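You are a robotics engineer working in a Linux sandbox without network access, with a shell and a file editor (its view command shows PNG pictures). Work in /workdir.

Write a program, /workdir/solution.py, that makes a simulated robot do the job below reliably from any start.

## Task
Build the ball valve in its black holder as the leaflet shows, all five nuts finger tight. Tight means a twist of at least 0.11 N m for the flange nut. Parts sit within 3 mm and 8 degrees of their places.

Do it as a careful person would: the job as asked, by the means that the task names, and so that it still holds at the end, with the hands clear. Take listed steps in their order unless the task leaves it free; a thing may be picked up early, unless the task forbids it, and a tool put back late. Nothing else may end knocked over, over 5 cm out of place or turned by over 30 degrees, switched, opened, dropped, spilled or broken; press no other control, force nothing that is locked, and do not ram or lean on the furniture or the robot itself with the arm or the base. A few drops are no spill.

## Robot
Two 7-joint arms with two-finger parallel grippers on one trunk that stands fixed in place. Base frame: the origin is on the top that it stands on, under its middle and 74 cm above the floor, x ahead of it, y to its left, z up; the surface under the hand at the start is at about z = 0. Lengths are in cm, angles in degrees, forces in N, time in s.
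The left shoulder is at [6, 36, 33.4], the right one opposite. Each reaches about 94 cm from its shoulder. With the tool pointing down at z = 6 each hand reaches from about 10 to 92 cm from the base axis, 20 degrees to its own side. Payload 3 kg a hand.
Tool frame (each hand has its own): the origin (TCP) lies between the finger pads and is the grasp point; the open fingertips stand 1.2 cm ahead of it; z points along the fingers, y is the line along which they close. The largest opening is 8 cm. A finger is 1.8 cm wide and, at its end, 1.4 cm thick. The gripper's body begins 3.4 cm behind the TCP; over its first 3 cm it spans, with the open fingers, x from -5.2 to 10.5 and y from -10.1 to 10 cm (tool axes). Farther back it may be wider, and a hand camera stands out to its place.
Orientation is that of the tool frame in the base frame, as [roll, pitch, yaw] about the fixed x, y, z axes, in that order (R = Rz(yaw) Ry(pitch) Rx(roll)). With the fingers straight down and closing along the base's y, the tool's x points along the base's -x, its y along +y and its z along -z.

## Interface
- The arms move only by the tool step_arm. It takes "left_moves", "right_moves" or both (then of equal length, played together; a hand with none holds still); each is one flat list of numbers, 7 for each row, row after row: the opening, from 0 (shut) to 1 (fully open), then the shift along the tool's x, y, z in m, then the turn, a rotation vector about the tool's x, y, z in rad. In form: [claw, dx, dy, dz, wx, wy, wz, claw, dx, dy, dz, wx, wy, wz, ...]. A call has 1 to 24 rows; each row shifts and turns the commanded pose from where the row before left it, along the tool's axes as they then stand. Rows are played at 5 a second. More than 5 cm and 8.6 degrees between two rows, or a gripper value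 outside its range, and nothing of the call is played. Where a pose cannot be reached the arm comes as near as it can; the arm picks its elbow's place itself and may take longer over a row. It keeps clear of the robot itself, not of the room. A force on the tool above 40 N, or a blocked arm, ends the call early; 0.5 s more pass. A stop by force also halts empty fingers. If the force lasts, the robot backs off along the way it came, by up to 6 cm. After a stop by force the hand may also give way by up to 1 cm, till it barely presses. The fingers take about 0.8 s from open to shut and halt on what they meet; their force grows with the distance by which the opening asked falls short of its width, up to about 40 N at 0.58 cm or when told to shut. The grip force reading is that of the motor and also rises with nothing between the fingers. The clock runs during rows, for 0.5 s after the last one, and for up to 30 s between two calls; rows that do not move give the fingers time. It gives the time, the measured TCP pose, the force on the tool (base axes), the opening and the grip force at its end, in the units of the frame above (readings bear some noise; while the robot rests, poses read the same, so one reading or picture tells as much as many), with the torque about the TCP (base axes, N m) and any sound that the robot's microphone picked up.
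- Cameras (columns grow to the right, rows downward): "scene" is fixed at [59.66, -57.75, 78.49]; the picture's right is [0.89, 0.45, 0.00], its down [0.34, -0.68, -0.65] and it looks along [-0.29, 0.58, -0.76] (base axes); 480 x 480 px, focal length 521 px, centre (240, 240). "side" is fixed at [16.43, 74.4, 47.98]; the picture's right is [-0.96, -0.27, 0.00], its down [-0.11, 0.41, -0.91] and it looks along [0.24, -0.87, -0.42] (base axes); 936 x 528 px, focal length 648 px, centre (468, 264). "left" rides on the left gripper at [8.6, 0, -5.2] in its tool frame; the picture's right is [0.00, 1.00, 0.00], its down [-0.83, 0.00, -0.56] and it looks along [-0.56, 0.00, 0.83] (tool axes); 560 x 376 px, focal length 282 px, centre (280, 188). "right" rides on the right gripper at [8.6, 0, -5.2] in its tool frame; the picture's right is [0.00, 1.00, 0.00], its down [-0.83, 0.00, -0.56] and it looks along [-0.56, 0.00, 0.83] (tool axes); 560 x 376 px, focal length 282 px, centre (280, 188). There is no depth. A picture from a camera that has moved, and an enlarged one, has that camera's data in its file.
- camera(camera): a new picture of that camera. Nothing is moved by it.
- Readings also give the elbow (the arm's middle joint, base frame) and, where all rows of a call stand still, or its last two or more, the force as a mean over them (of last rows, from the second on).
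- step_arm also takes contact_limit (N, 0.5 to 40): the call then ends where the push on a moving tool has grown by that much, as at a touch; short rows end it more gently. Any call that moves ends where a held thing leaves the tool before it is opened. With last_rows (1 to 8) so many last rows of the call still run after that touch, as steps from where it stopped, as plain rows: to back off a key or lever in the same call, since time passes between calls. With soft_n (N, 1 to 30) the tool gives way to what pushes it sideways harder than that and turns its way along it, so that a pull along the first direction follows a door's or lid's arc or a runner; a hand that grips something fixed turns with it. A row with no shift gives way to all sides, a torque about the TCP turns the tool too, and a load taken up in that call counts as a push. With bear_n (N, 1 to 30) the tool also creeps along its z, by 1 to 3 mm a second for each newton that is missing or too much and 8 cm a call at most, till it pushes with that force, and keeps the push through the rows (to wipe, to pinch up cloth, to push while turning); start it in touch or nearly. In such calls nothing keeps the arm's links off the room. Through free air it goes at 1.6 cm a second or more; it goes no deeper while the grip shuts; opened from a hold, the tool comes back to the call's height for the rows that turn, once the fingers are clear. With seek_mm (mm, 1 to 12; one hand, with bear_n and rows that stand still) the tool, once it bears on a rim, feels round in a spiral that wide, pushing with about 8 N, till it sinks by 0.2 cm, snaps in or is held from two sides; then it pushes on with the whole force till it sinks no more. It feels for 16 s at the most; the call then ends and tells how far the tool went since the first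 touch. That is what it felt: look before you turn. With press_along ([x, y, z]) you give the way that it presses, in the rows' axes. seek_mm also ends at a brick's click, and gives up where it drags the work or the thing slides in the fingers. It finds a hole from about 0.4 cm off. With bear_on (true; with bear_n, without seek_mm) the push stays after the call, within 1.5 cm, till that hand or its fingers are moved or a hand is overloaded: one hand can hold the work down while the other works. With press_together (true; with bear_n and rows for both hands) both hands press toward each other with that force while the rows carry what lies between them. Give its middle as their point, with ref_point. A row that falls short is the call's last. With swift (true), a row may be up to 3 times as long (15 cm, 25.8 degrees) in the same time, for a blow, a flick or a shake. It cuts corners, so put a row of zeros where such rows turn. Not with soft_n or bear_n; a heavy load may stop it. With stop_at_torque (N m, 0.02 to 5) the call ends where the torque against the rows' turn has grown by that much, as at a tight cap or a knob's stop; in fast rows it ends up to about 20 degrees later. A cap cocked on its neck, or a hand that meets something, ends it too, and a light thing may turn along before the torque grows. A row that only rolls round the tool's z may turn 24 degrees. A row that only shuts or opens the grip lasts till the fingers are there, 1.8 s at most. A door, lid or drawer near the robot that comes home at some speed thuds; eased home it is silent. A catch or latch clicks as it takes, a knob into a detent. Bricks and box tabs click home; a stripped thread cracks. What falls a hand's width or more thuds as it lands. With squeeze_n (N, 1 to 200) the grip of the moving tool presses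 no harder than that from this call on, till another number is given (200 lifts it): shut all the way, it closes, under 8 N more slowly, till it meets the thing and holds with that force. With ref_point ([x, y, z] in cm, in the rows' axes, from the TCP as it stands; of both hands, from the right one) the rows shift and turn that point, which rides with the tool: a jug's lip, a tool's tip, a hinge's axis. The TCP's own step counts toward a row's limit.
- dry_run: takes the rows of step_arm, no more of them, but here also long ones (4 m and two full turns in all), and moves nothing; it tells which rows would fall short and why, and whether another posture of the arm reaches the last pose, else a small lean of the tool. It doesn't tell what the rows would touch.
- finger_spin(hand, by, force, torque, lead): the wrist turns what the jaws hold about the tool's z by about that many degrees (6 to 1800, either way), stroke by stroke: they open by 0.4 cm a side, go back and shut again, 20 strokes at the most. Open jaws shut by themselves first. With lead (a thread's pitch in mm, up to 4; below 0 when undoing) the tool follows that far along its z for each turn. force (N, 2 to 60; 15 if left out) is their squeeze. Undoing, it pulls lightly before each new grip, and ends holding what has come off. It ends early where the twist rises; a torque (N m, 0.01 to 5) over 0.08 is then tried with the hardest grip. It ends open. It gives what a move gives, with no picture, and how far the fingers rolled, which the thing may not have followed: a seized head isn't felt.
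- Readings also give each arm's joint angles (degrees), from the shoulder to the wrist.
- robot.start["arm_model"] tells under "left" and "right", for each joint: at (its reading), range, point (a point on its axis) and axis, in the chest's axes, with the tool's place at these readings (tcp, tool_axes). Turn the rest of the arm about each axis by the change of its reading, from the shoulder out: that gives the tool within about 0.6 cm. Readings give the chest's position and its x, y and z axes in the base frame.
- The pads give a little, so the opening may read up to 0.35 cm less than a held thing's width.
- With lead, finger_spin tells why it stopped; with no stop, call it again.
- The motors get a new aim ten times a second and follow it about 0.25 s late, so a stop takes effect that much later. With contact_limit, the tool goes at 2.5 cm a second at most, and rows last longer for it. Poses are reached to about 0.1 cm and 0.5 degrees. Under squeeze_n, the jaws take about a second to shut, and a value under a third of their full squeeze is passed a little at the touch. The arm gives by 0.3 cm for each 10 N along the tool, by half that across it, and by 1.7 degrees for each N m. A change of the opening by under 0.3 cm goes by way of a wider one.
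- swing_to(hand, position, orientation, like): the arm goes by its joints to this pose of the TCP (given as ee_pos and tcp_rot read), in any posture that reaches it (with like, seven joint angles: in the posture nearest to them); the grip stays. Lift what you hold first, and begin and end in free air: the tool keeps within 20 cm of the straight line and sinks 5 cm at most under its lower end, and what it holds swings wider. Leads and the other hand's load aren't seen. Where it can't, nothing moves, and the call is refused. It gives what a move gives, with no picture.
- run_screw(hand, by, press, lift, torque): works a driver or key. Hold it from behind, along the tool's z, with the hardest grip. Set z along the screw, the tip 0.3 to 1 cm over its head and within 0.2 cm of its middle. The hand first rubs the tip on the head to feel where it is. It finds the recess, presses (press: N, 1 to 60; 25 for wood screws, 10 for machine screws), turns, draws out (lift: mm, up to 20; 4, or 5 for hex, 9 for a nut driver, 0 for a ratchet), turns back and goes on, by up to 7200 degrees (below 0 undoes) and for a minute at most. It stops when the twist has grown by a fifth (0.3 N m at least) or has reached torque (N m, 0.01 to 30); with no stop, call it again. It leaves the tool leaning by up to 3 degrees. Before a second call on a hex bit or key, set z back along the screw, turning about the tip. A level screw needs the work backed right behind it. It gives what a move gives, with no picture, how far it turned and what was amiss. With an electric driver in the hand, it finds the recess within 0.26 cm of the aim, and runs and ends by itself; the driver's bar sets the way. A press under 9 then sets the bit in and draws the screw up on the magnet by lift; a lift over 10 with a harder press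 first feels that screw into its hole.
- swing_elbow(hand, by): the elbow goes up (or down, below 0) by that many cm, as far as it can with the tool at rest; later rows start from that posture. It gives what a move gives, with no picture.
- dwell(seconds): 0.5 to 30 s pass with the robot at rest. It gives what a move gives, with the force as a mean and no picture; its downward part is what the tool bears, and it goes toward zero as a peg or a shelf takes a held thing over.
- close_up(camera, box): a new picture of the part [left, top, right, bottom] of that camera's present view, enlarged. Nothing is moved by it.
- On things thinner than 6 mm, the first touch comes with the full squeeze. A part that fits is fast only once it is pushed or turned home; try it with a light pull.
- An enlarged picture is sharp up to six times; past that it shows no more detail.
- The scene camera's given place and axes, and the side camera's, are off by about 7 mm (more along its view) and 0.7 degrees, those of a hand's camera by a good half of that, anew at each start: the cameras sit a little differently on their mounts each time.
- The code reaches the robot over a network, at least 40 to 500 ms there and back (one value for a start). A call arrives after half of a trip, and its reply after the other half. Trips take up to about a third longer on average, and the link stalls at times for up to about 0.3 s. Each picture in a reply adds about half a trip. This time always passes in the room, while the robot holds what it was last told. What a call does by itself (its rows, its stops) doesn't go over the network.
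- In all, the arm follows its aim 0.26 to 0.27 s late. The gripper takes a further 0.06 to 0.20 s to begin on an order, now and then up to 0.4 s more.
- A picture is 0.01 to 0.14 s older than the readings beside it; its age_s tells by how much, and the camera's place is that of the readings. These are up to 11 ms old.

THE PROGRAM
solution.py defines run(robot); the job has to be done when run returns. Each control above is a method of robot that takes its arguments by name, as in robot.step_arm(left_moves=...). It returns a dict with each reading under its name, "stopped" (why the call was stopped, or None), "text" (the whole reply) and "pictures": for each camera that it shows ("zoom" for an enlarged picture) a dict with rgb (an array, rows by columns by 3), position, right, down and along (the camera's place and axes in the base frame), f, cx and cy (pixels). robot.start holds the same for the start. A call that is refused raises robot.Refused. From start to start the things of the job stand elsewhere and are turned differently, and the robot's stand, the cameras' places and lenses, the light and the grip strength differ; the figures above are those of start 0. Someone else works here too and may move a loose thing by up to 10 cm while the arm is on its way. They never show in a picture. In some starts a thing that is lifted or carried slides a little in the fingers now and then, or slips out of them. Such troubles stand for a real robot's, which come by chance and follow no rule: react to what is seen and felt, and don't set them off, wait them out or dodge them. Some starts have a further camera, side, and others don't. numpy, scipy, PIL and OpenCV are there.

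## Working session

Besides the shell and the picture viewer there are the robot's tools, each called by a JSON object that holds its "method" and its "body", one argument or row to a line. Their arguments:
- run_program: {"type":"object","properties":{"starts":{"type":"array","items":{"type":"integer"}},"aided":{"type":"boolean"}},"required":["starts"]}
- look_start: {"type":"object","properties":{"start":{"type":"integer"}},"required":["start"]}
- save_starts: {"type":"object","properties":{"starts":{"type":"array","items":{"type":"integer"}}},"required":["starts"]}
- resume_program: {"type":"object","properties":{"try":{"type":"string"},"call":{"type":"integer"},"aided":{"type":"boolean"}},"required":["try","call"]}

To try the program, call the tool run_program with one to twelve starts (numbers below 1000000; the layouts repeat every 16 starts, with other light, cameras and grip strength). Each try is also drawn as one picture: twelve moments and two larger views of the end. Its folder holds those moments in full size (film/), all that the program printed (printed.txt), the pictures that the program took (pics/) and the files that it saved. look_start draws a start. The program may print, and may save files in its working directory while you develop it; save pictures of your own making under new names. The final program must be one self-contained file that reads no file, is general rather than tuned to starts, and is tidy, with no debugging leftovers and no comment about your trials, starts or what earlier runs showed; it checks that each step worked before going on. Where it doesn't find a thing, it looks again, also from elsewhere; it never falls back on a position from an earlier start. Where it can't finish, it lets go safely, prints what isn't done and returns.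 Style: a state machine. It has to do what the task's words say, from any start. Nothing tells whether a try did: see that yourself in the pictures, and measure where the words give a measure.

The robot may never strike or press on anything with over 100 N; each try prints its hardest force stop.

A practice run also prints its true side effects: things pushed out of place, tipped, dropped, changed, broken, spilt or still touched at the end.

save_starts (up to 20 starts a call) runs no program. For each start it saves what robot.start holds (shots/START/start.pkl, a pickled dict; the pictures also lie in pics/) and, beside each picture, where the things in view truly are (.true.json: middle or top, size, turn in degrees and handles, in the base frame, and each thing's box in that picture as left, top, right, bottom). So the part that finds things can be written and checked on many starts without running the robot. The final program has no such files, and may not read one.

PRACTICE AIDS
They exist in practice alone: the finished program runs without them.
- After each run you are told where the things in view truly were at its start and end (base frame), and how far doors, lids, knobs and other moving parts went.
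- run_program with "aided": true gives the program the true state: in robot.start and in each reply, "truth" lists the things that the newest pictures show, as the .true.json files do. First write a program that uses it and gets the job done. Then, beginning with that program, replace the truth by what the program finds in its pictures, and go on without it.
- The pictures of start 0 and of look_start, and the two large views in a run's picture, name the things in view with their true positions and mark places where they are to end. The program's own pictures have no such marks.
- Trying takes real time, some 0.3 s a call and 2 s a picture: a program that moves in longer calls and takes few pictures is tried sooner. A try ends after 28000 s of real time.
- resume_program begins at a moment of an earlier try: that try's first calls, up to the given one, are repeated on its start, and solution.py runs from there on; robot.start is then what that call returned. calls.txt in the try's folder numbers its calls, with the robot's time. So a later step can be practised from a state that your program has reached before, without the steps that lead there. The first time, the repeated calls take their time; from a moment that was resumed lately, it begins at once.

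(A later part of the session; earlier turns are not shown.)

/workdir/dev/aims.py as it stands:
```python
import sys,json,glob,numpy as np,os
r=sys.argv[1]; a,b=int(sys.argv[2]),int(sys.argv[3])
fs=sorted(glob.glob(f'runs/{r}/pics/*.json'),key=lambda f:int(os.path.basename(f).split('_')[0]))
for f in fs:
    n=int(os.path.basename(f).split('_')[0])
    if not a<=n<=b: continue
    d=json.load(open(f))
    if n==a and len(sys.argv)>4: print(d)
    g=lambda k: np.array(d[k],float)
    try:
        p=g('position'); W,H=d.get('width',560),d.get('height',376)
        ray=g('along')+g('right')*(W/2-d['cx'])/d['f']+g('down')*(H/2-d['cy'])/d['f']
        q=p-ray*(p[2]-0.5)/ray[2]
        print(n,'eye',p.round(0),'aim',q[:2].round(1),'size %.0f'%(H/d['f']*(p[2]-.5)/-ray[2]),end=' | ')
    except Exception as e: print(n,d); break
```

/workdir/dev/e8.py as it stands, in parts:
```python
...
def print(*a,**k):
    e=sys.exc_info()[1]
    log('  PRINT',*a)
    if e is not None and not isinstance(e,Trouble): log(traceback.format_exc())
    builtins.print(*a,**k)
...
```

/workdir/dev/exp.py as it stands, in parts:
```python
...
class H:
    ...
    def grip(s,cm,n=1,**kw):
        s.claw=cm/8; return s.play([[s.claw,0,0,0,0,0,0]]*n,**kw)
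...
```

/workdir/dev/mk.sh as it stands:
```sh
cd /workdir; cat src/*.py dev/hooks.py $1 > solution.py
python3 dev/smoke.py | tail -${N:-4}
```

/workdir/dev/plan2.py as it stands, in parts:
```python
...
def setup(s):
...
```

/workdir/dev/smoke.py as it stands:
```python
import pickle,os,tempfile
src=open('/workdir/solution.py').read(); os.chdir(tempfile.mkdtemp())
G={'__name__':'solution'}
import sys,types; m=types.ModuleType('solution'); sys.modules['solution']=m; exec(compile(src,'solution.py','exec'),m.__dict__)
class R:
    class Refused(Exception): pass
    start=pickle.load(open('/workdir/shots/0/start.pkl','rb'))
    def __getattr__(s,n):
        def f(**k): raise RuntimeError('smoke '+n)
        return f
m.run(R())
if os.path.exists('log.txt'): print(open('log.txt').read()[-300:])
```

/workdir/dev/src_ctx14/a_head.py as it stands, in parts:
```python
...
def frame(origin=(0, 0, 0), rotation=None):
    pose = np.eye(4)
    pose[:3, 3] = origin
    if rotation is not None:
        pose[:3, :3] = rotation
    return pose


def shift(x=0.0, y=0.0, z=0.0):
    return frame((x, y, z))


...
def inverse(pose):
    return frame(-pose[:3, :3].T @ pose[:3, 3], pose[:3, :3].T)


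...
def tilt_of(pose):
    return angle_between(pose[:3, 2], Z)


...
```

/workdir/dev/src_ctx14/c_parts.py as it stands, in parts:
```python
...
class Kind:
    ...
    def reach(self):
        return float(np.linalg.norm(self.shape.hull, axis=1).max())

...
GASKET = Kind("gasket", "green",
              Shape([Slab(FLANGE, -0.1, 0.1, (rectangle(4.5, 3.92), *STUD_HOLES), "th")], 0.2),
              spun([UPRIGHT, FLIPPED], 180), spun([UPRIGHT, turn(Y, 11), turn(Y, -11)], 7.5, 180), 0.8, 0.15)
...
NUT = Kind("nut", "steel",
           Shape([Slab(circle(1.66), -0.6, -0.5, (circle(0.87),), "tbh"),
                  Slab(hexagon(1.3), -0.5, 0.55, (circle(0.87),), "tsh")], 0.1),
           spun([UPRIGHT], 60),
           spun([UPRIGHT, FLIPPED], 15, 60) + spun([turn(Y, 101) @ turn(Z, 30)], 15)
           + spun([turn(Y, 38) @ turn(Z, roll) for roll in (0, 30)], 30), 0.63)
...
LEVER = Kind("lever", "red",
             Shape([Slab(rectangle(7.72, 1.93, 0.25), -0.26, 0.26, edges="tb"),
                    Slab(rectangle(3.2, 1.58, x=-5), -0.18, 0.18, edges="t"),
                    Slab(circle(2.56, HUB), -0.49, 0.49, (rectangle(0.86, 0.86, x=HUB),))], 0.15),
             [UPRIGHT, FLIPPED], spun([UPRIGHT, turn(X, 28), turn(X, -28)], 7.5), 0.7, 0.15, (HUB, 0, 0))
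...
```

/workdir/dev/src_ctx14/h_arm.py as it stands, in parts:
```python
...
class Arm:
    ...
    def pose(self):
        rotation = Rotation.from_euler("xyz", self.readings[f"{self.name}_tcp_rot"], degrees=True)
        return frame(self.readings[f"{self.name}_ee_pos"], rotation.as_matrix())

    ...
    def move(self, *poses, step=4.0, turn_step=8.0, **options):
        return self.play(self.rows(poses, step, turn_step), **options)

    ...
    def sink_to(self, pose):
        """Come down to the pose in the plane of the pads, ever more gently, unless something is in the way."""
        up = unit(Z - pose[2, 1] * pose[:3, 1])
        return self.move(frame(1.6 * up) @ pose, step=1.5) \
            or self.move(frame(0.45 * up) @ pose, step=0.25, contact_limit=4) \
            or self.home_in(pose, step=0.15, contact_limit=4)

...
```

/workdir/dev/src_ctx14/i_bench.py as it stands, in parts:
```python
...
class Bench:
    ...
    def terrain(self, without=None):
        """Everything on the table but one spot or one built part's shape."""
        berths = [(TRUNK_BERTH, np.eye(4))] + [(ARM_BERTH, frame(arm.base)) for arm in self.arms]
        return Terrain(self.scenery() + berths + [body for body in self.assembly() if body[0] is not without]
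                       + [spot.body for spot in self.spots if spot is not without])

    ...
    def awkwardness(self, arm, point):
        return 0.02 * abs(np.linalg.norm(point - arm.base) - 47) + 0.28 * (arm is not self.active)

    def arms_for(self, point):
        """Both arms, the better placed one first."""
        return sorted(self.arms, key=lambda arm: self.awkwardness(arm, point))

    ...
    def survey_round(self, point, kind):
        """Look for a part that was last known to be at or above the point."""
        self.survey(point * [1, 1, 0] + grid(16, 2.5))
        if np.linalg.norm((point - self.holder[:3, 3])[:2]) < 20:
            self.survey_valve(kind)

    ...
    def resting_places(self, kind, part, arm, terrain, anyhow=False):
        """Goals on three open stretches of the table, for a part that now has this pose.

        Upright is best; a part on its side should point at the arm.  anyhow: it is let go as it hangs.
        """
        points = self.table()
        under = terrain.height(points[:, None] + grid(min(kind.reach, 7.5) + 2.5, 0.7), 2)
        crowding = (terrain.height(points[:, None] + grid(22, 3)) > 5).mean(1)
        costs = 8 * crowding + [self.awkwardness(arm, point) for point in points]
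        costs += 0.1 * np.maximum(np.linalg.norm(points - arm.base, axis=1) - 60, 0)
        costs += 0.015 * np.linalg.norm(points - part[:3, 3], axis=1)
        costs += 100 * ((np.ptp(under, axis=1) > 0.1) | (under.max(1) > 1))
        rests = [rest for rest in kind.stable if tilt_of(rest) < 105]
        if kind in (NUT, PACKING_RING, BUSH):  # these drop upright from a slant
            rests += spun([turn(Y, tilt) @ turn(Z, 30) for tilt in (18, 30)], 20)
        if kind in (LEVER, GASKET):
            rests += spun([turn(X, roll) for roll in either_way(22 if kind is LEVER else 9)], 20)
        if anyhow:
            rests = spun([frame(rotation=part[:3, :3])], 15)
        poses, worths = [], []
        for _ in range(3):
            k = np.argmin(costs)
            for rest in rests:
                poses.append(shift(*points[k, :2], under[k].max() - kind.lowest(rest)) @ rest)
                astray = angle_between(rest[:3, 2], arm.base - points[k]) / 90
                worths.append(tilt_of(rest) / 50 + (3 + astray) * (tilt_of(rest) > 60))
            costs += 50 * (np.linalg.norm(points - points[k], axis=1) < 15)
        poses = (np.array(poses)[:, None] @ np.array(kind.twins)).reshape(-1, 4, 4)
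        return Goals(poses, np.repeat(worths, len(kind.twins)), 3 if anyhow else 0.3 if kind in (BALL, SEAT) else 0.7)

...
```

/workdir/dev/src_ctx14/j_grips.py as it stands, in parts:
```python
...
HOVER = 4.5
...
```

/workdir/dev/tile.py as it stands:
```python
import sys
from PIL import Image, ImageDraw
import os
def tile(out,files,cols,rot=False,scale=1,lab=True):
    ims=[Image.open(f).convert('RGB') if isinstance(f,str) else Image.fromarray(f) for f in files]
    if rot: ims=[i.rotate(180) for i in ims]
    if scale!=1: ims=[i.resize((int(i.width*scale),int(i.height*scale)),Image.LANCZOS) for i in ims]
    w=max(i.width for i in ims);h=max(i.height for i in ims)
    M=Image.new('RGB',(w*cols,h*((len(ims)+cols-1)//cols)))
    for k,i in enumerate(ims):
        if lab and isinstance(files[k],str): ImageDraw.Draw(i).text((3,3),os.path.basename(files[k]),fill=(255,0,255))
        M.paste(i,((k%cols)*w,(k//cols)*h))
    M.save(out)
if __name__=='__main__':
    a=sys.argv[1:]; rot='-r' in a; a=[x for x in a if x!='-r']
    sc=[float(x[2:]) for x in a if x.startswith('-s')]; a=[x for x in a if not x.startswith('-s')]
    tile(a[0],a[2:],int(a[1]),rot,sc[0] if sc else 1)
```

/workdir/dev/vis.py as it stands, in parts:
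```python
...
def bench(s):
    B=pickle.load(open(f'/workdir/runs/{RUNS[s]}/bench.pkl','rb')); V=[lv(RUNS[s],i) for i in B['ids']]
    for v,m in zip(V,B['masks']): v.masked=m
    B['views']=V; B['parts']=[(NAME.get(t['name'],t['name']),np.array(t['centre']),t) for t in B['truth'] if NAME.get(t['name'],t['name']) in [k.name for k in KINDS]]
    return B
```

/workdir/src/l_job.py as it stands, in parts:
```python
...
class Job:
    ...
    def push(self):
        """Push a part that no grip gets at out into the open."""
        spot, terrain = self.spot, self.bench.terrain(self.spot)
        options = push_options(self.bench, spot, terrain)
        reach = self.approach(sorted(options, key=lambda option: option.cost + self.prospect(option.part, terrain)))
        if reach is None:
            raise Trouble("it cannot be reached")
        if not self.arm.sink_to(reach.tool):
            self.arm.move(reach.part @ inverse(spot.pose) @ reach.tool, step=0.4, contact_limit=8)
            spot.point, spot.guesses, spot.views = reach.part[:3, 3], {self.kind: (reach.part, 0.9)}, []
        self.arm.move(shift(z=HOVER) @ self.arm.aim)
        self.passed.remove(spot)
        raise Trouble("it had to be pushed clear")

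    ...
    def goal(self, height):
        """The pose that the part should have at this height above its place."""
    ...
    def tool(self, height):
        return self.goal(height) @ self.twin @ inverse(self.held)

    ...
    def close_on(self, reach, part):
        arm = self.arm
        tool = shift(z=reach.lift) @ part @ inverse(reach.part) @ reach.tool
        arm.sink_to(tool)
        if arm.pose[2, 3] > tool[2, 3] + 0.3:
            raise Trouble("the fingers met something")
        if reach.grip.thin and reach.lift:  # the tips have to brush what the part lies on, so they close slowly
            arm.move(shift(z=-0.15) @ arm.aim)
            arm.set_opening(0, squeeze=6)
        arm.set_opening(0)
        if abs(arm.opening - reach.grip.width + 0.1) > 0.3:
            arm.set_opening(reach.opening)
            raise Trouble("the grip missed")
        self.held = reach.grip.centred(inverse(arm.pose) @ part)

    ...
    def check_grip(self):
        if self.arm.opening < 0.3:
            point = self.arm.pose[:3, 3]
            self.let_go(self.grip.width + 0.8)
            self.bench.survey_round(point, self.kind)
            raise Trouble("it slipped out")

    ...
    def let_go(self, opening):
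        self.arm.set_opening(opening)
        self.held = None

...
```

View /workdir/v/a.png

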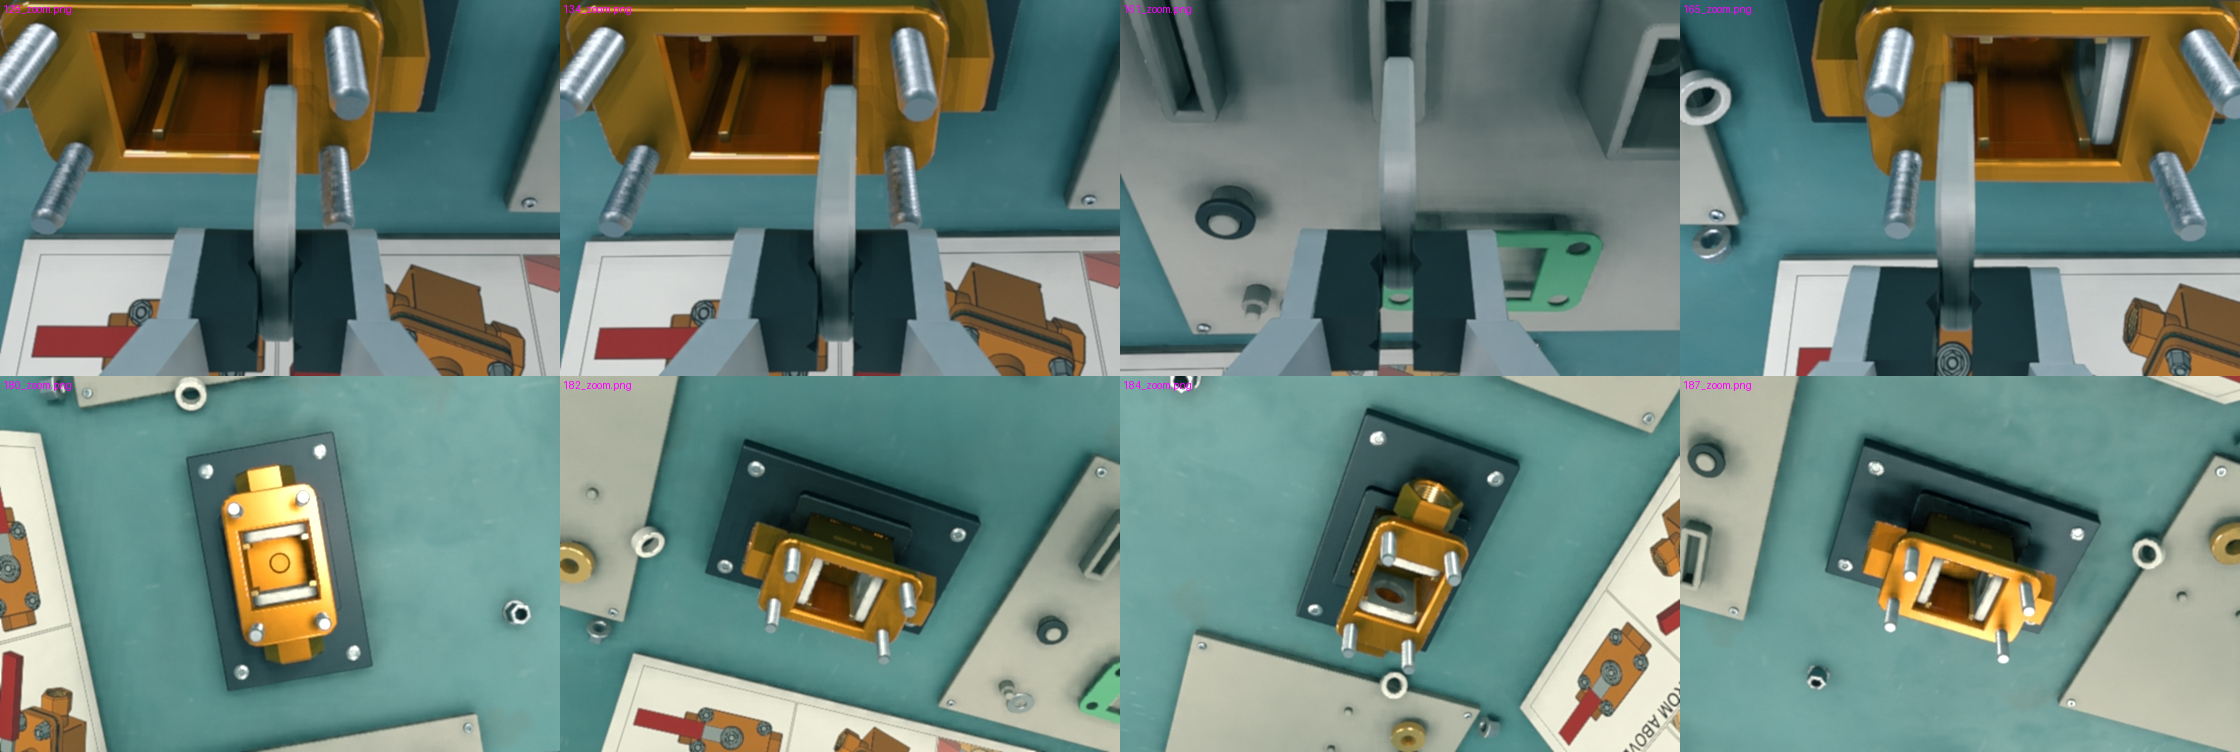

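```bash
cd /workdir; python3 - <<'E'
from dev.sub import sub
sub('src/l_job.py','''            point = self.arm.pose[:3, 3]
            self.let_go(self.grip.width + 0.8)
            self.bench.survey_round(point, self.kind)
            raise''','''            part = self.arm.pose @ self.held
            self.let_go(self.grip.width + 0.8)
            if np.linalg.norm((part - self.goal(0))[:2, 3]) < 3:  # it may have fallen into its place
                self.placed, self.wiped = part, False
            else:
                self.bench.survey_round(part[:3, 3], self.kind)
            raise''')
E
cat > dev/rest1.py <<'E'
import sys
exec(open('/workdir/dev/plan4.py').read().split("if __name__")[0])
for s in range(16):
    j=setup(s); b=j.bench; out=[]
    for K in (GASKET,LEVER,NUT):
        sp=[x for x in b.spots if x.kind is K][0]; T=b.terrain(sp); arm=b.arms_for(sp.point)[0]
        G=b.resting_places(K,sp.pose,arm,T); n=len(G.poses)//3
        out.append(K.name[:3]+arm.name[0].upper()+' '+' '.join('(%.0f,%.0f|%.1f)'%(*G.poses[i*n][:2,3],G.costs[i*n]) for i in range(3)))
    print(s,' '.join(out))
E
export OMP_NUM_THREADS=1; time python3 dev/rest1.py; grep -n "TRUNK\|ARM_BERTH\|ARM_FOOT" src/[a-g]*.py
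```

```text
src/c_parts.py:72:TRUNK = Shape([Slab(circle(10), 0, 8), block((-8, 6.5), (-4, 4), (7, 10)), Slab(circle(5), 0, 60)], 2.0)
src/c_parts.py:73:ARM_FOOT = Shape([Slab(rectangle(24, 19, 7, x=-4), 0, 6), Slab(circle(14), 0, 45)], 2.0)
src/c_parts.py:74:TRUNK_BERTH, ARM_BERTH = (Shape([Slab(circle(width), 0, 45)], 2.0) for width in (7.2, 20.4))  # the robot keeps out of theseTraceback (most recent call last):
  File "/workdir/dev/rest1.py", line 2, in <module>
    exec(open('/workdir/dev/plan4.py').read().split("if __name__")[0])
    ~~~~^^^^^^^^^^^^^^^^^^^^^^^^^^^^^^^^^^^^^^^^^^^^^^^^^^^^^^^^^^^^^^
  File "<string>", line 1
    exec(open('/workdir/dev/plan2.py').read().split("
                                                    ^
SyntaxError: unterminated string literal (detected at line 1)

real	0m0.043s
user	0m0.031s
sys	0m0.008s
```

```bash
cd /workdir; sed -i "s|exec(open('/workdir/dev/plan4.py').read().split(\"if __name__\")\[0\])|exec(open('/workdir/dev/plan4.py').read().rsplit('if __name__',1)[0])|" dev/rest1.py; export OMP_NUM_THREADS=1; time python3 dev/rest1.py
```

```text
0 gasL (54,46|0.0) (14,11|0.0) (59,-32|0.0) levL (56,46|0.0) (14,16|0.0) (59,-34|0.0) nutL (26,-4|0.0) (11,-4|0.0) (46,46|0.0)
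1 gasL (54,56|0.0) (21,6|0.0) (19,56|0.0) levR (53,-39|0.0) (38,-41|0.0) (61,-19|0.0) nutR (26,9|0.0) (54,-21|0.0) (31,-9|0.0)
2 gasR (-21,1|0.0) (41,-46|0.0) (53,-55|0.0) levR (57,-55|0.0) (48,-68|0.0) (69,-43|0.0) nutL (19,-11|0.0) (-21,1|0.0) (30,-22|0.0)
3 gasL (51,49|0.0) (16,1|0.0) (8,-14|0.0) levL (51,51|0.0) (58,-29|0.0) (56,-44|0.0) nutR (21,6|0.0) (53,-39|0.0) (26,-11|0.0)
4 gasL (53,51|0.0) (19,11|0.0) (18,51|0.0) levL (56,51|0.0) (14,13|0.0) (59,-22|0.0) nutL (26,-2|0.0) (11,-4|0.0) (46,51|0.0)
5 gasL (54,56|0.0) (16,1|0.0) (19,56|0.0) levL (56,56|0.0) (16,56|0.0) (39,-39|0.0) nutL (49,56|0.0) (24,3|0.0) (36,46|0.0)
6 gasL (53,44|0.0) (9,-14|0.0) (1,14|0.0) levL (53,44|0.0) (36,-44|0.0) (51,-39|0.0) nutL (51,44|0.0) (36,51|0.0) (21,1|0.0)
7 gasL (51,46|0.0) (9,-14|0.0) (31,-41|0.0) levL (54,46|0.0) (31,-44|0.0) (54,-36|0.0) nutL (26,-14|0.0) (51,46|0.0) (16,-1|0.0)
8 gasL (54,46|0.0) (58,-24|0.0) (36,-46|0.0) levL (58,46|0.0) (58,-32|0.0) (36,-49|0.0) nutL (26,-2|0.0) (38,46|0.0) (54,46|0.0)
9 gasL (54,51|0.0) (21,8|0.0) (64,38|0.0) levR (56,-42|0.0) (64,-26|0.0) (16,11|0.0) nutL (51,51|0.0) (31,-12|0.0) (26,6|0.0)
10 gasL (54,33|0.0) (4,-14|0.0) (38,-52|0.0) levL (54,33|0.0) (38,-54|0.0) (21,-56|0.0) nutL (54,33|0.0) (39,41|0.0) (49,18|0.0)
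11 gasL (53,51|0.0) (16,1|0.0) (18,51|0.0) levR (51,-47|0.0) (36,-44|0.0) (63,-37|0.0) nutR (51,-47|0.0) (36,-44|0.0) (26,6|0.0)
12 gasL (56,46|0.0) (14,-9|0.0) (16,11|0.0) levL (59,46|0.0) (13,-14|0.0) (14,14|0.0) nutL (51,48|0.0) (26,9|0.0) (31,-12|0.0)
13 gasL (54,26|0.0) (59,11|0.0) (14,11|0.0) levR (28,-71|0.0) (53,-69|0.0) (13,-71|0.0) nutR (36,-71|0.0) (21,-69|0.0) (51,-69|0.0)
14 gasL (53,56|0.0) (18,56|0.0) (13,-9|0.0) levL (56,56|0.0) (13,-14|0.0) (16,56|0.0) nutL (48,56|0.0) (26,13|0.0) (31,56|0.0)
15 gasR (-21,1|0.0) (49,-55|0.0) (34,-53|0.0) levR (46,-59|0.0) (69,-43|0.0) (30,-50|0.0) nutR (51,-50|0.0) (44,-64|0.0) (64,-41|0.0)
real	0m6.486s
user	0m5.348s
sys	0m0.848s
```

```bash
cd /workdir; python3 - <<'E'
from dev.sub import sub
sub('src/i_bench.py','''        costs = 8 * crowding + [self.awkwardness(arm, point) for point in points]
''','''        cramped = 0.2 * np.maximum(25 - points[:, 0], 0)  # between the trunk and the arms' feet
        costs = 8 * crowding + cramped + [self.awkwardness(arm, point) for point in points]
''')
sub('src/i_bench.py','''worths.append(tilt_of(rest) / 50 + (3 + astray) * (tilt_of(rest) > 60))''','''worths.append(cramped[k] + tilt_of(rest) / 50 + (3 + astray) * (tilt_of(rest) > 60))''')
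sub('src/l_job.py','''        if not self.arm.sink_to(reach.tool):
            self.arm.move(reach.part @ inverse(spot.pose) @ reach.tool, step=0.4, contact_limit=8)
            spot.point, spot.guesses, spot.views = reach.part[:3, 3], {self.kind: (reach.part, 0.9)}, []
        self.arm.move(shift(z=HOVER) @ self.arm.aim)
''','''        arm, start = self.arm, self.arm.pose
        if not arm.sink_to(reach.tool) and reach.grip.thin:  # the tips have to brush what the part lies on
            arm.move(shift(z=-0.4) @ arm.aim, step=0.1, contact_limit=2.5)
        if arm.pose[2, 3] < reach.tool[2, 3] + 0.3:
            start = arm.pose
            arm.move(reach.part @ inverse(spot.pose) @ arm.aim, step=0.4, contact_limit=10)
            pushed = frame((arm.pose - start)[:3, 3] * [1, 1, 0]) @ spot.pose
            spot.point, spot.guesses, spot.views = pushed[:3, 3], {self.kind: (pushed, 0.9)}, []
        arm.move(shift(z=HOVER) @ arm.aim)
''')
sub('src/l_job.py','''        arm, start = self.arm, self.arm.pose
        if not arm.sink''','''        arm = self.arm
        if not arm.sink''')
E
export OMP_NUM_THREADS=1; python3 dev/rest1.py; (python3 dev/plan4.py 1 3 5 7 11 > /tmp/p1.txt 2>&1 &) ; (python3 dev/plan4.py 6 14 13 2 12 > /tmp/p2.txt 2>&1 &); python3 dev/aims.py 034_start211 330 800 | tr '|' '\n' | grep -n "aim \[ *[12][0-9]\.[0-9]* *-[23]" | tr '\n' '|' | cut -c1-2500
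```

```text
0 gasL (54,46|0.0) (14,11|2.3) (59,-32|0.0) levL (56,46|0.0) (59,-34|0.0) (36,-49|0.0) nutL (26,-4|0.0) (46,46|0.0) (29,-19|0.0)
1 gasL (54,56|0.0) (21,6|0.8) (19,56|1.3) levR (53,-39|0.0) (38,-41|0.0) (61,-19|0.0) nutR (26,9|0.0) (54,-21|0.0) (31,-9|0.0)
2 gasR (41,-46|0.0) (53,-55|0.0) (65,-43|0.0) levR (57,-55|0.0) (48,-68|0.0) (69,-43|0.0) nutL (30,-22|0.0) (37,-0|0.0) (19,-11|1.1)
3 gasL (51,49|0.0) (16,1|1.8) (53,-29|0.0) levL (51,51|0.0) (58,-29|0.0) (56,-44|0.0) nutR (53,-39|0.0) (26,-11|0.0) (38,-41|0.0)
4 gasL (53,51|0.0) (19,11|1.3) (18,51|1.3) levL (56,51|0.0) (59,-22|0.0) (34,-44|0.0) nutL (26,-2|0.0) (46,51|0.0) (26,13|0.0)
5 gasL (54,56|0.0) (64,43|0.0) (19,56|1.3) levL (56,56|0.0) (39,-39|0.0) (59,-27|0.0) nutL (49,56|0.0) (36,46|0.0) (24,3|0.3)
6 gasL (53,44|0.0) (39,-41|0.0) (54,-31|0.0) levL (53,44|0.0) (36,-44|0.0) (51,-39|0.0) nutL (51,44|0.0) (36,51|0.0) (48,29|0.0)
7 gasL (51,46|0.0) (31,-41|0.0) (54,-34|0.0) levL (54,46|0.0) (31,-44|0.0) (54,-36|0.0) nutL (26,-14|0.0) (51,46|0.0) (36,51|0.0)
8 gasL (54,46|0.0) (58,-24|0.0) (36,-46|0.0) levL (58,46|0.0) (58,-32|0.0) (36,-49|0.0) nutL (26,-2|0.0) (38,46|0.0) (54,46|0.0)
9 gasL (54,51|0.0) (64,38|0.0) (21,8|0.8) levR (56,-42|0.0) (64,-26|0.0) (16,11|1.8) nutL (51,51|0.0) (31,-12|0.0) (26,6|0.0)
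10 gasL (54,33|0.0) (38,-52|0.0) (53,-42|0.0) levL (54,33|0.0) (38,-54|0.0) (53,-47|0.0) nutL (54,33|0.0) (39,41|0.0) (49,18|0.0)
11 gasL (53,51|0.0) (16,1|1.8) (18,51|1.3) levR (51,-47|0.0) (36,-44|0.0) (63,-37|0.0) nutR (51,-47|0.0) (36,-44|0.0) (26,6|0.0)
12 gasL (56,46|0.0) (19,51|1.3) (16,11|1.8) levL (59,46|0.0) (38,-44|0.0) (13,-14|2.3) nutL (51,48|0.0) (26,9|0.0) (31,-12|0.0)
13 gasL (54,26|0.0) (59,11|0.0) (14,11|2.3) levR (28,-71|0.0) (53,-69|0.0) (59,14|0.0) nutR (36,-71|0.0) (51,-69|0.0) (21,-69|0.8)
14 gasL (53,56|0.0) (18,56|1.3) (58,-19|0.0) levL (56,56|0.0) (58,-22|0.0) (13,-14|2.3) nutL (48,56|0.0) (26,13|0.0) (31,56|0.0)
15 gasR (49,-55|0.0) (34,-53|0.0) (65,-43|0.0) levR (46,-59|0.0) (69,-43|0.0) (30,-50|0.0) nutR (51,-50|0.0) (44,-64|0.0) (64,-41|0.0)
50: 568 eye [36.  7. 17.] aim [19.1 -2.4] size 12 |102: 795 eye [ 31. -47.  38.] aim [ 29.9 -21.5] size 10 |
```

```bash
cd /workdir; python3 dev/aims.py 034_start211 300 1100 | tr '|' '\n' | awk '{print}' | grep -E "eye \[[^]]* (.|1[0-3])\.\]" | tr '\n' '|' | cut -c1-2500; echo; sleep 120; cat /tmp/p1.txt /tmp/p2.txt
```

```text
302 eye [ 31. -34.  10.] aim [ 17.9 -34. ] size 13 | 309 eye [ 30. -34.  10.] aim [ 12.  -33.5] size 22 | 340 eye [15. 14. 10.] aim [8.4 8.4] size 4 | 347 eye [16. 14. 10.] aim [3.2 4.6] size 8 | 428 eye [ 47. -30.  10.] aim [ 49.9 -20.8] size 4 | 435 eye [ 47. -29.  10.] aim [ 52.2 -14.5] size 8 | 509 eye [ 21. -43.  11.] aim [ 28.7 -41. ] size 4 | 522 eye [ 23. -34.  11.] aim [ 28.6 -40.6] size 4 | 539 eye [ 32. -32.  11.] aim [ 28.9 -40.2] size 4 | 556 eye [ 38. -39.  11.] aim [ 29.2 -40.4] size 4 | 564 eye [ 37. -39.  11.] aim [ 24.7 -40.9] size 8 | 644 eye [ 38. -41.  11.] aim [ 45.1 -36.7] size 4 | 663 eye [ 46. -44.  11.] aim [ 53.4 -40. ] size 4 | 671 eye [ 46. -43.  11.]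 aim [ 57.5 -38.2] size 7 | 803 eye [ 39. -19.  12.] aim [ 30.1 -21.3] size 4 | 810 eye [ 39. -19.  12.] aim [ 25.2 -22.5] size 8 | 834 eye [42. -3. 12.] aim [34.7 -9. ] size 5 | 841 eye [42. -3. 12.] aim [ 31. -12.] size 10 | 876 eye [ 34. -10.  12.] aim [ 35.7 -19.1] size 11 | 883 eye [ 34. -10.  12.] aim [ 35.7 -17.7] size 18 | 901 eye [ 48. -19.  11.] aim [ 51.3 -26.3] size 9 | 908 eye [ 48. -19.  11.] aim [ 50.9 -25.4] size 17 | 938 eye [34. 17. 12.] aim [38.4 24. ] size 4 | 947 eye [34. 17. 12.] aim [40.4 27.6] size 8 | 973 eye [ 28. -25.   8.] aim [ 18.2 -24.7] size 4 | 980 eye [ 28. -25.   9.] aim [  8.8 -24.6] size 9 | 995 eye [42. 46.  8.] aim [51.1 48.1] size 4 | 1002 eye [42. 46.  8.] aim [60. 50.] size 10 | 1018 eye [29. 48. 13.] aim [35.4 51.6] size 4 | 1025 eye [29. 48. 13.] aim [38.5 53.4] size 7 |

6 47s gask t11 w1 6/3.4l l8 bite1.0 8s (0s) >t8 drop0.0 at[-38.  23.] t0 w0 2/1.8l l0 bite0.8 1s | nut t96 w1 5/10.1l l23 bite0.9 2s (18s) >t101 drop0.0 at[-38.  23.] t101 w1 1/3.8l l19 bite0.9 2s (0s) >t29 drop0.5 at[-35.   8.] t0 w0 6/1.6l l19 bite1.0 1s | nut t41 w0 3/3.5l l19 bite0.8 0s | nut t37 w0 6/1.9l l9 bite1.0 1s | leve t21 w1 5/2.0l l1 bite1.0 3s (0s) >t21 drop0.0 at[-38.  23.] t0 w0 3/0.2l l0 bite1.0 0s
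14 33s gask t0 w0 5/2.9l l19 bite1.0 1s | nut t0 w0 6/2.7r l20 bite1.0 0s | stee t0 w0 6/2.5l l0 bite0.8 1s | nut t101 w1 4/7.6l l31 bite0.9 1s (16s) >t101 drop0.0 at[-45.  12.] t101 w1 1/3.7l l18 bite0.9 3s (0s) >t29 drop0.6 at[-35.  -0.] t0 w0 6/1.8l l19 bite1.0 1s
13 12s nut t42 w0 2/3.3r l19 bite0.7 0s | pack t0 w0 4/4.0r l29 bite0.7 1s | leve t0 w0 2/4.0r l29 bite0.9 0s
2 12s gask t6 w0 1/2.5r l2 bite0.9 1s | bonn t5 w0 6/1.0l l5 bite1.0 2s | glan t32 w0 4/1.4l l3 bite1.0 0s
12 9s glan t44 w0 2/2.0l l14 bite1.0 0s
```

```bash
cd /workdir; cat /tmp/p1.txt; ls runs/034_start211/pics | grep png | awk -F_ '$1>=495 && $1<=570' | tr '\n' ' '; python3 dev/tile.py v/a.png 3 $(for n in 509 522 539 556 564; do echo runs/034_start211/pics/${n}_zoom.png; done) runs/034_start211/pics/$(ls runs/034_start211/pics | grep png | awk -F_ '$1>=495 && $1<=508' | tail -1); awk '$2>1120 && $2<1290 {printf "%s %s %s; ", $1,$2,$4}' runs/034_start211/calls.txt | cut -c1-1800
```

```text
497_zoom.png 499_zoom.png 509_zoom.png 516_zoom.png 518_zoom.png 522_zoom.png 529_zoom.png 535_zoom.png 539_zoom.png 546_zoom.png 552_zoom.png 556_zoom.png 564_zoom.png 568_zoom.png 498 1121.5 step_arm; 499 1123.3 step_arm; 500 1124.4 step_arm; 501 1124.8 close_up; 502 1125.9 dry_run; 503 1130.6 step_arm; 504 1131.8 step_arm; 505 1132.2 close_up; 506 1134.3 step_arm; 507 1136.0 step_arm; 508 1139.2 step_arm; 509 1141.0 step_arm; 510 1142.4 step_arm; 511 1142.9 close_up; 512 1144.6 step_arm; 513 1145.1 close_up; 514 1147.0 step_arm; 515 1150.5 swing_to; 516 1153.7 swing_to; 517 1161.6 swing_to; 518 1162.1 dry_run; 519 1164.0 step_arm; 520 1165.8 step_arm; 521 1167.8 step_arm; 522 1169.6 step_arm; 523 1170.0 close_up; 524 1171.5 step_arm; 525 1179.5 step_arm; 526 1187.3 step_arm; 527 1187.7 close_up; 528 1196.0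 step_arm; 529 1203.7 step_arm; 530 1204.2 close_up; 531 1205.7 step_arm; 532 1213.4 step_arm; 533 1221.1 step_arm; 534 1221.6 close_up; 535 1223.0 step_arm; 536 1231.3 step_arm; 537 1239.7 step_arm; 538 1240.1 close_up; 539 1241.6 step_arm; 540 1249.7 step_arm; 541 1258.0 step_arm; 542 1258.4 close_up; 543 1259.9 step_arm; 544 1263.2 step_arm; 545 1265.0 step_arm; 546 1265.3 close_up; 547 1267.2 step_arm; 548 1275.5 step_arm; 549 1283.3 step_arm; 550 1283.8 close_up; 551 1285.2 step_arm; 552 1289.1 step_arm; 
```

View /workdir/v/a.png

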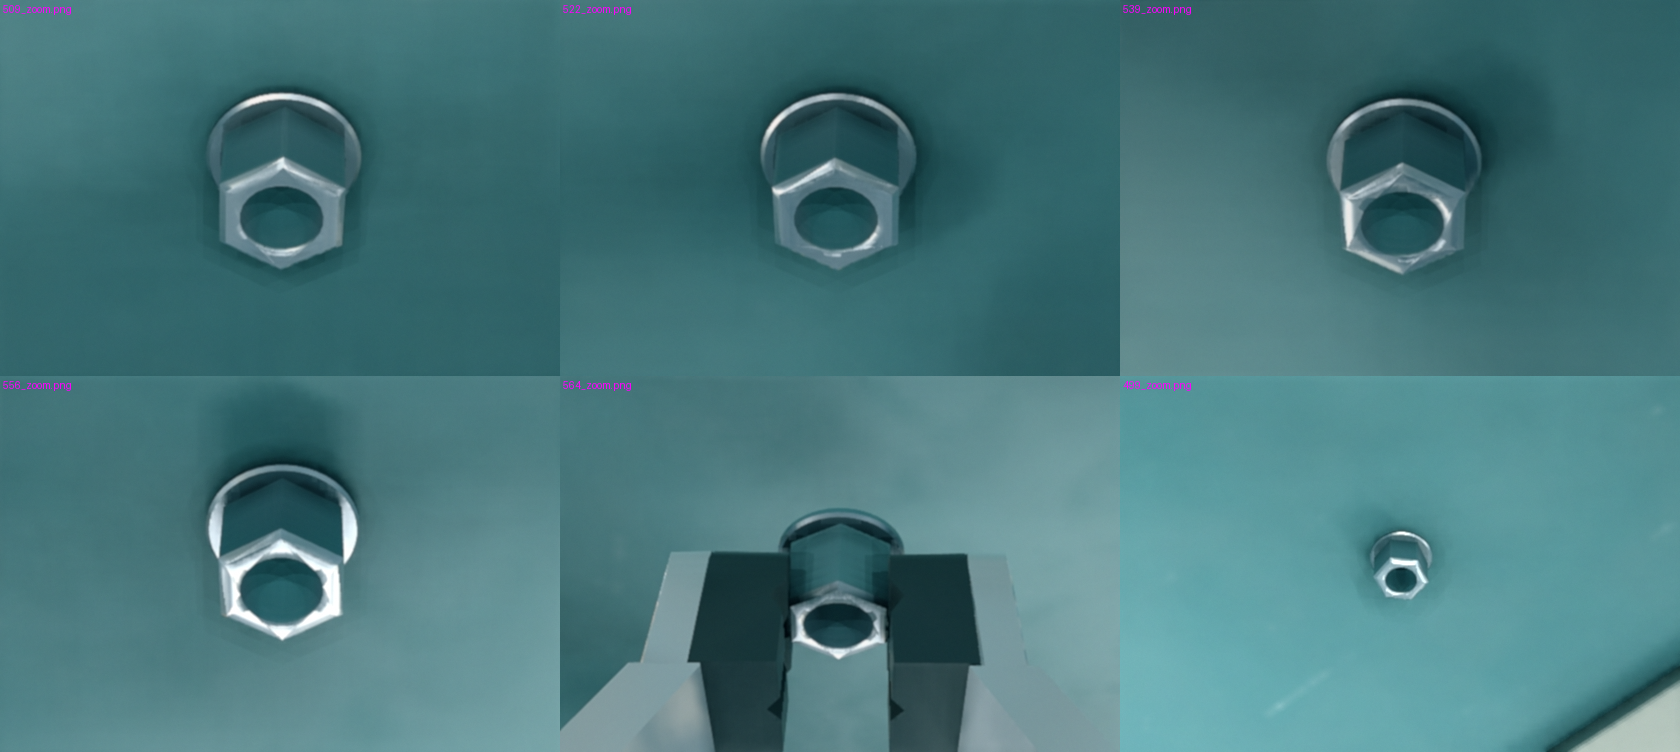

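```bash
cd /workdir; sed -n 440,499p runs/034_start211/calls.txt | awk '{printf "%s %.1f %s; ", $1,$2-p,$4; p=$2}'; echo; cat /tmp/p1.txt; grep -h -B6 "fingers met something" runs/0[23]*/log.txt | cut -c1-220 | tail -40
```

```text
440 990.1 swing_to; 441 0.4 close_up; 442 3.0 swing_to; 443 0.4 close_up; 444 6.9 swing_to; 445 3.7 swing_to; 446 2.5 swing_to; 447 2.3 swing_to; 448 7.1 swing_to; 449 2.8 swing_to; 450 0.4 dry_run; 451 2.5 step_arm; 452 0.4 close_up; 453 2.0 step_arm; 454 2.1 step_arm; 455 1.2 step_arm; 456 2.3 step_arm; 457 2.5 step_arm; 458 2.3 swing_to; 459 0.4 close_up; 460 3.8 swing_to; 461 0.4 close_up; 462 5.5 swing_to; 463 0.5 dry_run; 464 2.6 step_arm; 465 0.5 close_up; 466 1.7 step_arm; 467 1.9 step_arm; 468 2.8 step_arm; 469 3.1 swing_to; 470 3.1 swing_to; 471 0.4 close_up; 472 3.7 swing_to; 473 1.3 swing_to; 474 4.1 swing_to; 475 0.5 close_up; 476 7.1 swing_to; 477 0.4 dry_run; 478 2.5 step_arm; 479 0.5 close_up; 480 1.7 step_arm; 481 2.1 step_arm; 482 1.2 step_arm; 483 2.8 step_arm; 484 1.3 step_arm; 485 2.5 swing_to; 486 0.5 close_up; 487 4.1 swing_to; 488 1.4 swing_to; 489 4.0 swing_to; 490 0.5 close_up; 491 5.7 swing_to; 492 0.4 dry_run; 493 2.9 step_arm; 494 0.4 close_up; 495 2.4 step_arm; 496 2.1 step_arm; 497 2.0 step_arm; 498 1.8 step_arm; 499 1.8 step_arm; 
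1 38s nut t0 w2 2/2.6l l26 bite1.0 2s | pack t40 w0 2/2.6r l10 bite0.8 0s | nut t99 w1 6/7.2l l16 bite1.0 2s (17s) >t101 drop0.0 at[-45.  15.] t101 w1 1/3.8l l18 bite0.9 2s (0s) >t29 drop0.6 at[-45.  -0.] t0 w0 6/1.3l l9 bite1.0 0s
3 29s gask t0 w0 3/2.8r l3 bite0.8 1s | nut t101 w5 1/8.6l l29 bite0.6 1s (17s) >t101 drop0.0 at[18. -5.] t101 w1 3/3.8l l18 bite0.9 2s (0s) >t29 drop0.6 at[-45.   5.] t0 w0 6/1.7l l19 bite1.0 0s
5 42s nut t101 w1 6/7.4l l31 bite0.9 1s (13s) >t101 drop0.0 at[-45.  12.] t101 w1 1/3.7l l18 bite0.9 3s (0s) >t29 drop0.6 at[-45.  -5.] t0 w0 6/1.8l l19 bite1.0 1s | stee t0 w2 6/2.3l l0 bite0.8 10s | nut t101 w1 2/4.4l l44 bite0.9 2s (0s) >t29 drop0.6 at[-45.  28.] t0 w0 6/1.1l l0 bite1.0 0s
7 11s 
11 22s ball t99 w1 5/7.6l l8 bite1.0 2s (5s) >t99 drop0.0 at[-30.  23.] t99 w0 3/3.0l l27 bite1.0 0s | gask t11 w1 3/3.1l l20 bite0.9 6s (0s) >t8 drop0.0 at[-30.  23.] t0 w0 1/1.9l l0 bite0.8 1s | leve t7 w0 3/2.0l l7 bite1.0 0s
--
[966 1867s]   approach 0 None
[966 1867s]   approach 0 None
[966 1867s]   approach 0 None
[966 1867s]   approach 0 None
[969 1880s]   approach 4 #0 right cost 10.5 lean 45 yaw -43 lift 0.20 w 1.66
[972 1882s]    ! step_arm ['touch']
[972 1882s]   PRINT nut: the fingers met something
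--
[970 1797s] FIND nut cpu 596 real 2501 rss 327
[974 1804s]   examine nut True [269, 270] [-10.47  12.97   0.56] yaw 125.9 tilt 180.0 {'nut': 1.17} | 
[974 1804s] PICK nut cpu 599 real 2509 rss 327
[974 1804s]   approach 0 None
[977 1812s]   approach 1 #0 left cost 12.0 lean 45 yaw -174 lift 0.00 w 1.66
[980 1814s]    ! step_arm ['touch']
[980 1814s]   PRINT nut: the fingers met something
--
[303 677s] RECOVER thrust washer cpu 177 real 796 rss 318
[303 677s] FIND thrust washer cpu 177 real 796 rss 318
[307 710s]   examine thrust washer True [90, 91] [-10.11   1.52   0.14] yaw 160.0 tilt 0.0 {'thrust': 0.97} | thrust [-10.1   1.4   0.2] y162 t180
[307 710s] PICK thrust washer cpu 179 real 812 rss 318
[310 719s]   approach 4 #0 left cost 2.4 lean 0 yaw -65 lift 0.24 w 2.20
[314 724s]    ! step_arm ['touch']
[314 724s]   PRINT thrust washer: the fingers met something
--
[354 804s] FIND gasket cpu 184 real 873 rss 318
[361 820s]   examine gasket True [103, 104] [-29.71   1.75   1.42] yaw 176.1 tilt 10.9 {'gasket': 1.0} | gasket [-29.7   1.8   1.5] y-3 t11
[361 820s] PICK gasket cpu 186 real 888 rss 318
[361 820s]   approach 0 None
[364 838s]   approach 5 #0 left cost 3.2 lean 8 yaw -94 lift 0.27 w 0.85
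[368 843s]    ! step_arm ['touch']
[368 843s]   PRINT gasket: the fingers met something
--
[239 398s] TICK_OFF gasket cpu 67 real 306 rss 281
[239 398s] FIND steel washer cpu 67 real 306 rss 281
[244 403s]   examine steel washer True [65, 66] [-20.66   0.9    0.89] yaw 160.0 tilt 0.0 {'steel ': 1.06} | steel  [-20.7   0.9   0.9] y-5 t0
[244 403s] PICK steel washer cpu 69 real 310 rss 281
[250 419s]   approach 6 #0 right cost 2.6 lean 0 yaw -20 lift 0.14 w 2.15
[254 424s]    ! step_arm ['touch']
[254 424s]   PRINT steel washer: the fingers met something
```

```bash
cd /workdir; sh dev/mk.sh dev/e4.py; cat src/*.py > solution.py; python3 dev/lint.py; cp solution.py dev/final_v2.py; diff dev/final_v1.py solution.py
```

```text
[7 0s] RECOVER seat cpu 1 real 0 rss 103
[7 0s]   PRINT left: 15 sim 0 cpu 1

unused globals []
unused methods ['weight']
unknown attrs []
long lines [] 2651
1624c1624,1625
<         costs = 8 * crowding + [self.awkwardness(arm, point) for point in points]
---
>         cramped = 0.2 * np.maximum(25 - points[:, 0], 0)  # between the trunk and the arms' feet
>         costs = 8 * crowding + cramped + [self.awkwardness(arm, point) for point in points]
1641c1642
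<                 worths.append(tilt_of(rest) / 50 + (3 + astray) * (tilt_of(rest) > 60))
---
>                 worths.append(cramped[k] + tilt_of(rest) / 50 + (3 + astray) * (tilt_of(rest) > 60))
2190,2193c2191,2199
<         if not self.arm.sink_to(reach.tool):
<             self.arm.move(reach.part @ inverse(spot.pose) @ reach.tool, step=0.4, contact_limit=8)
<             spot.point, spot.guesses, spot.views = reach.part[:3, 3], {self.kind: (reach.part, 0.9)}, []
<         self.arm.move(shift(z=HOVER) @ self.arm.aim)
---
>         arm = self.arm
>         if not arm.sink_to(reach.tool) and reach.grip.thin:  # the tips have to brush what the part lies on
>             arm.move(shift(z=-0.4) @ arm.aim, step=0.1, contact_limit=2.5)
>         if arm.pose[2, 3] < reach.tool[2, 3] + 0.3:
>             start = arm.pose
>             arm.move(reach.part @ inverse(spot.pose) @ arm.aim, step=0.4, contact_limit=10)
>             pushed = frame((arm.pose - start)[:3, 3] * [1, 1, 0]) @ spot.pose
>             spot.point, spot.guesses, spot.views = pushed[:3, 3], {self.kind: (pushed, 0.9)}, []
>         arm.move(shift(z=HOVER) @ arm.aim)
2480c2486
<             point = self.arm.pose[:3, 3]
---
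>             part = self.arm.pose @ self.held
2482c2488,2491
<             self.bench.survey_round(point, self.kind)
---
>             if np.linalg.norm((part - self.goal(0))[:2, 3]) < 3:  # it may have fallen into its place
>                 self.placed, self.wiped = part, False
>             else:
>                 self.bench.survey_round(part[:3, 3], self.kind)
```

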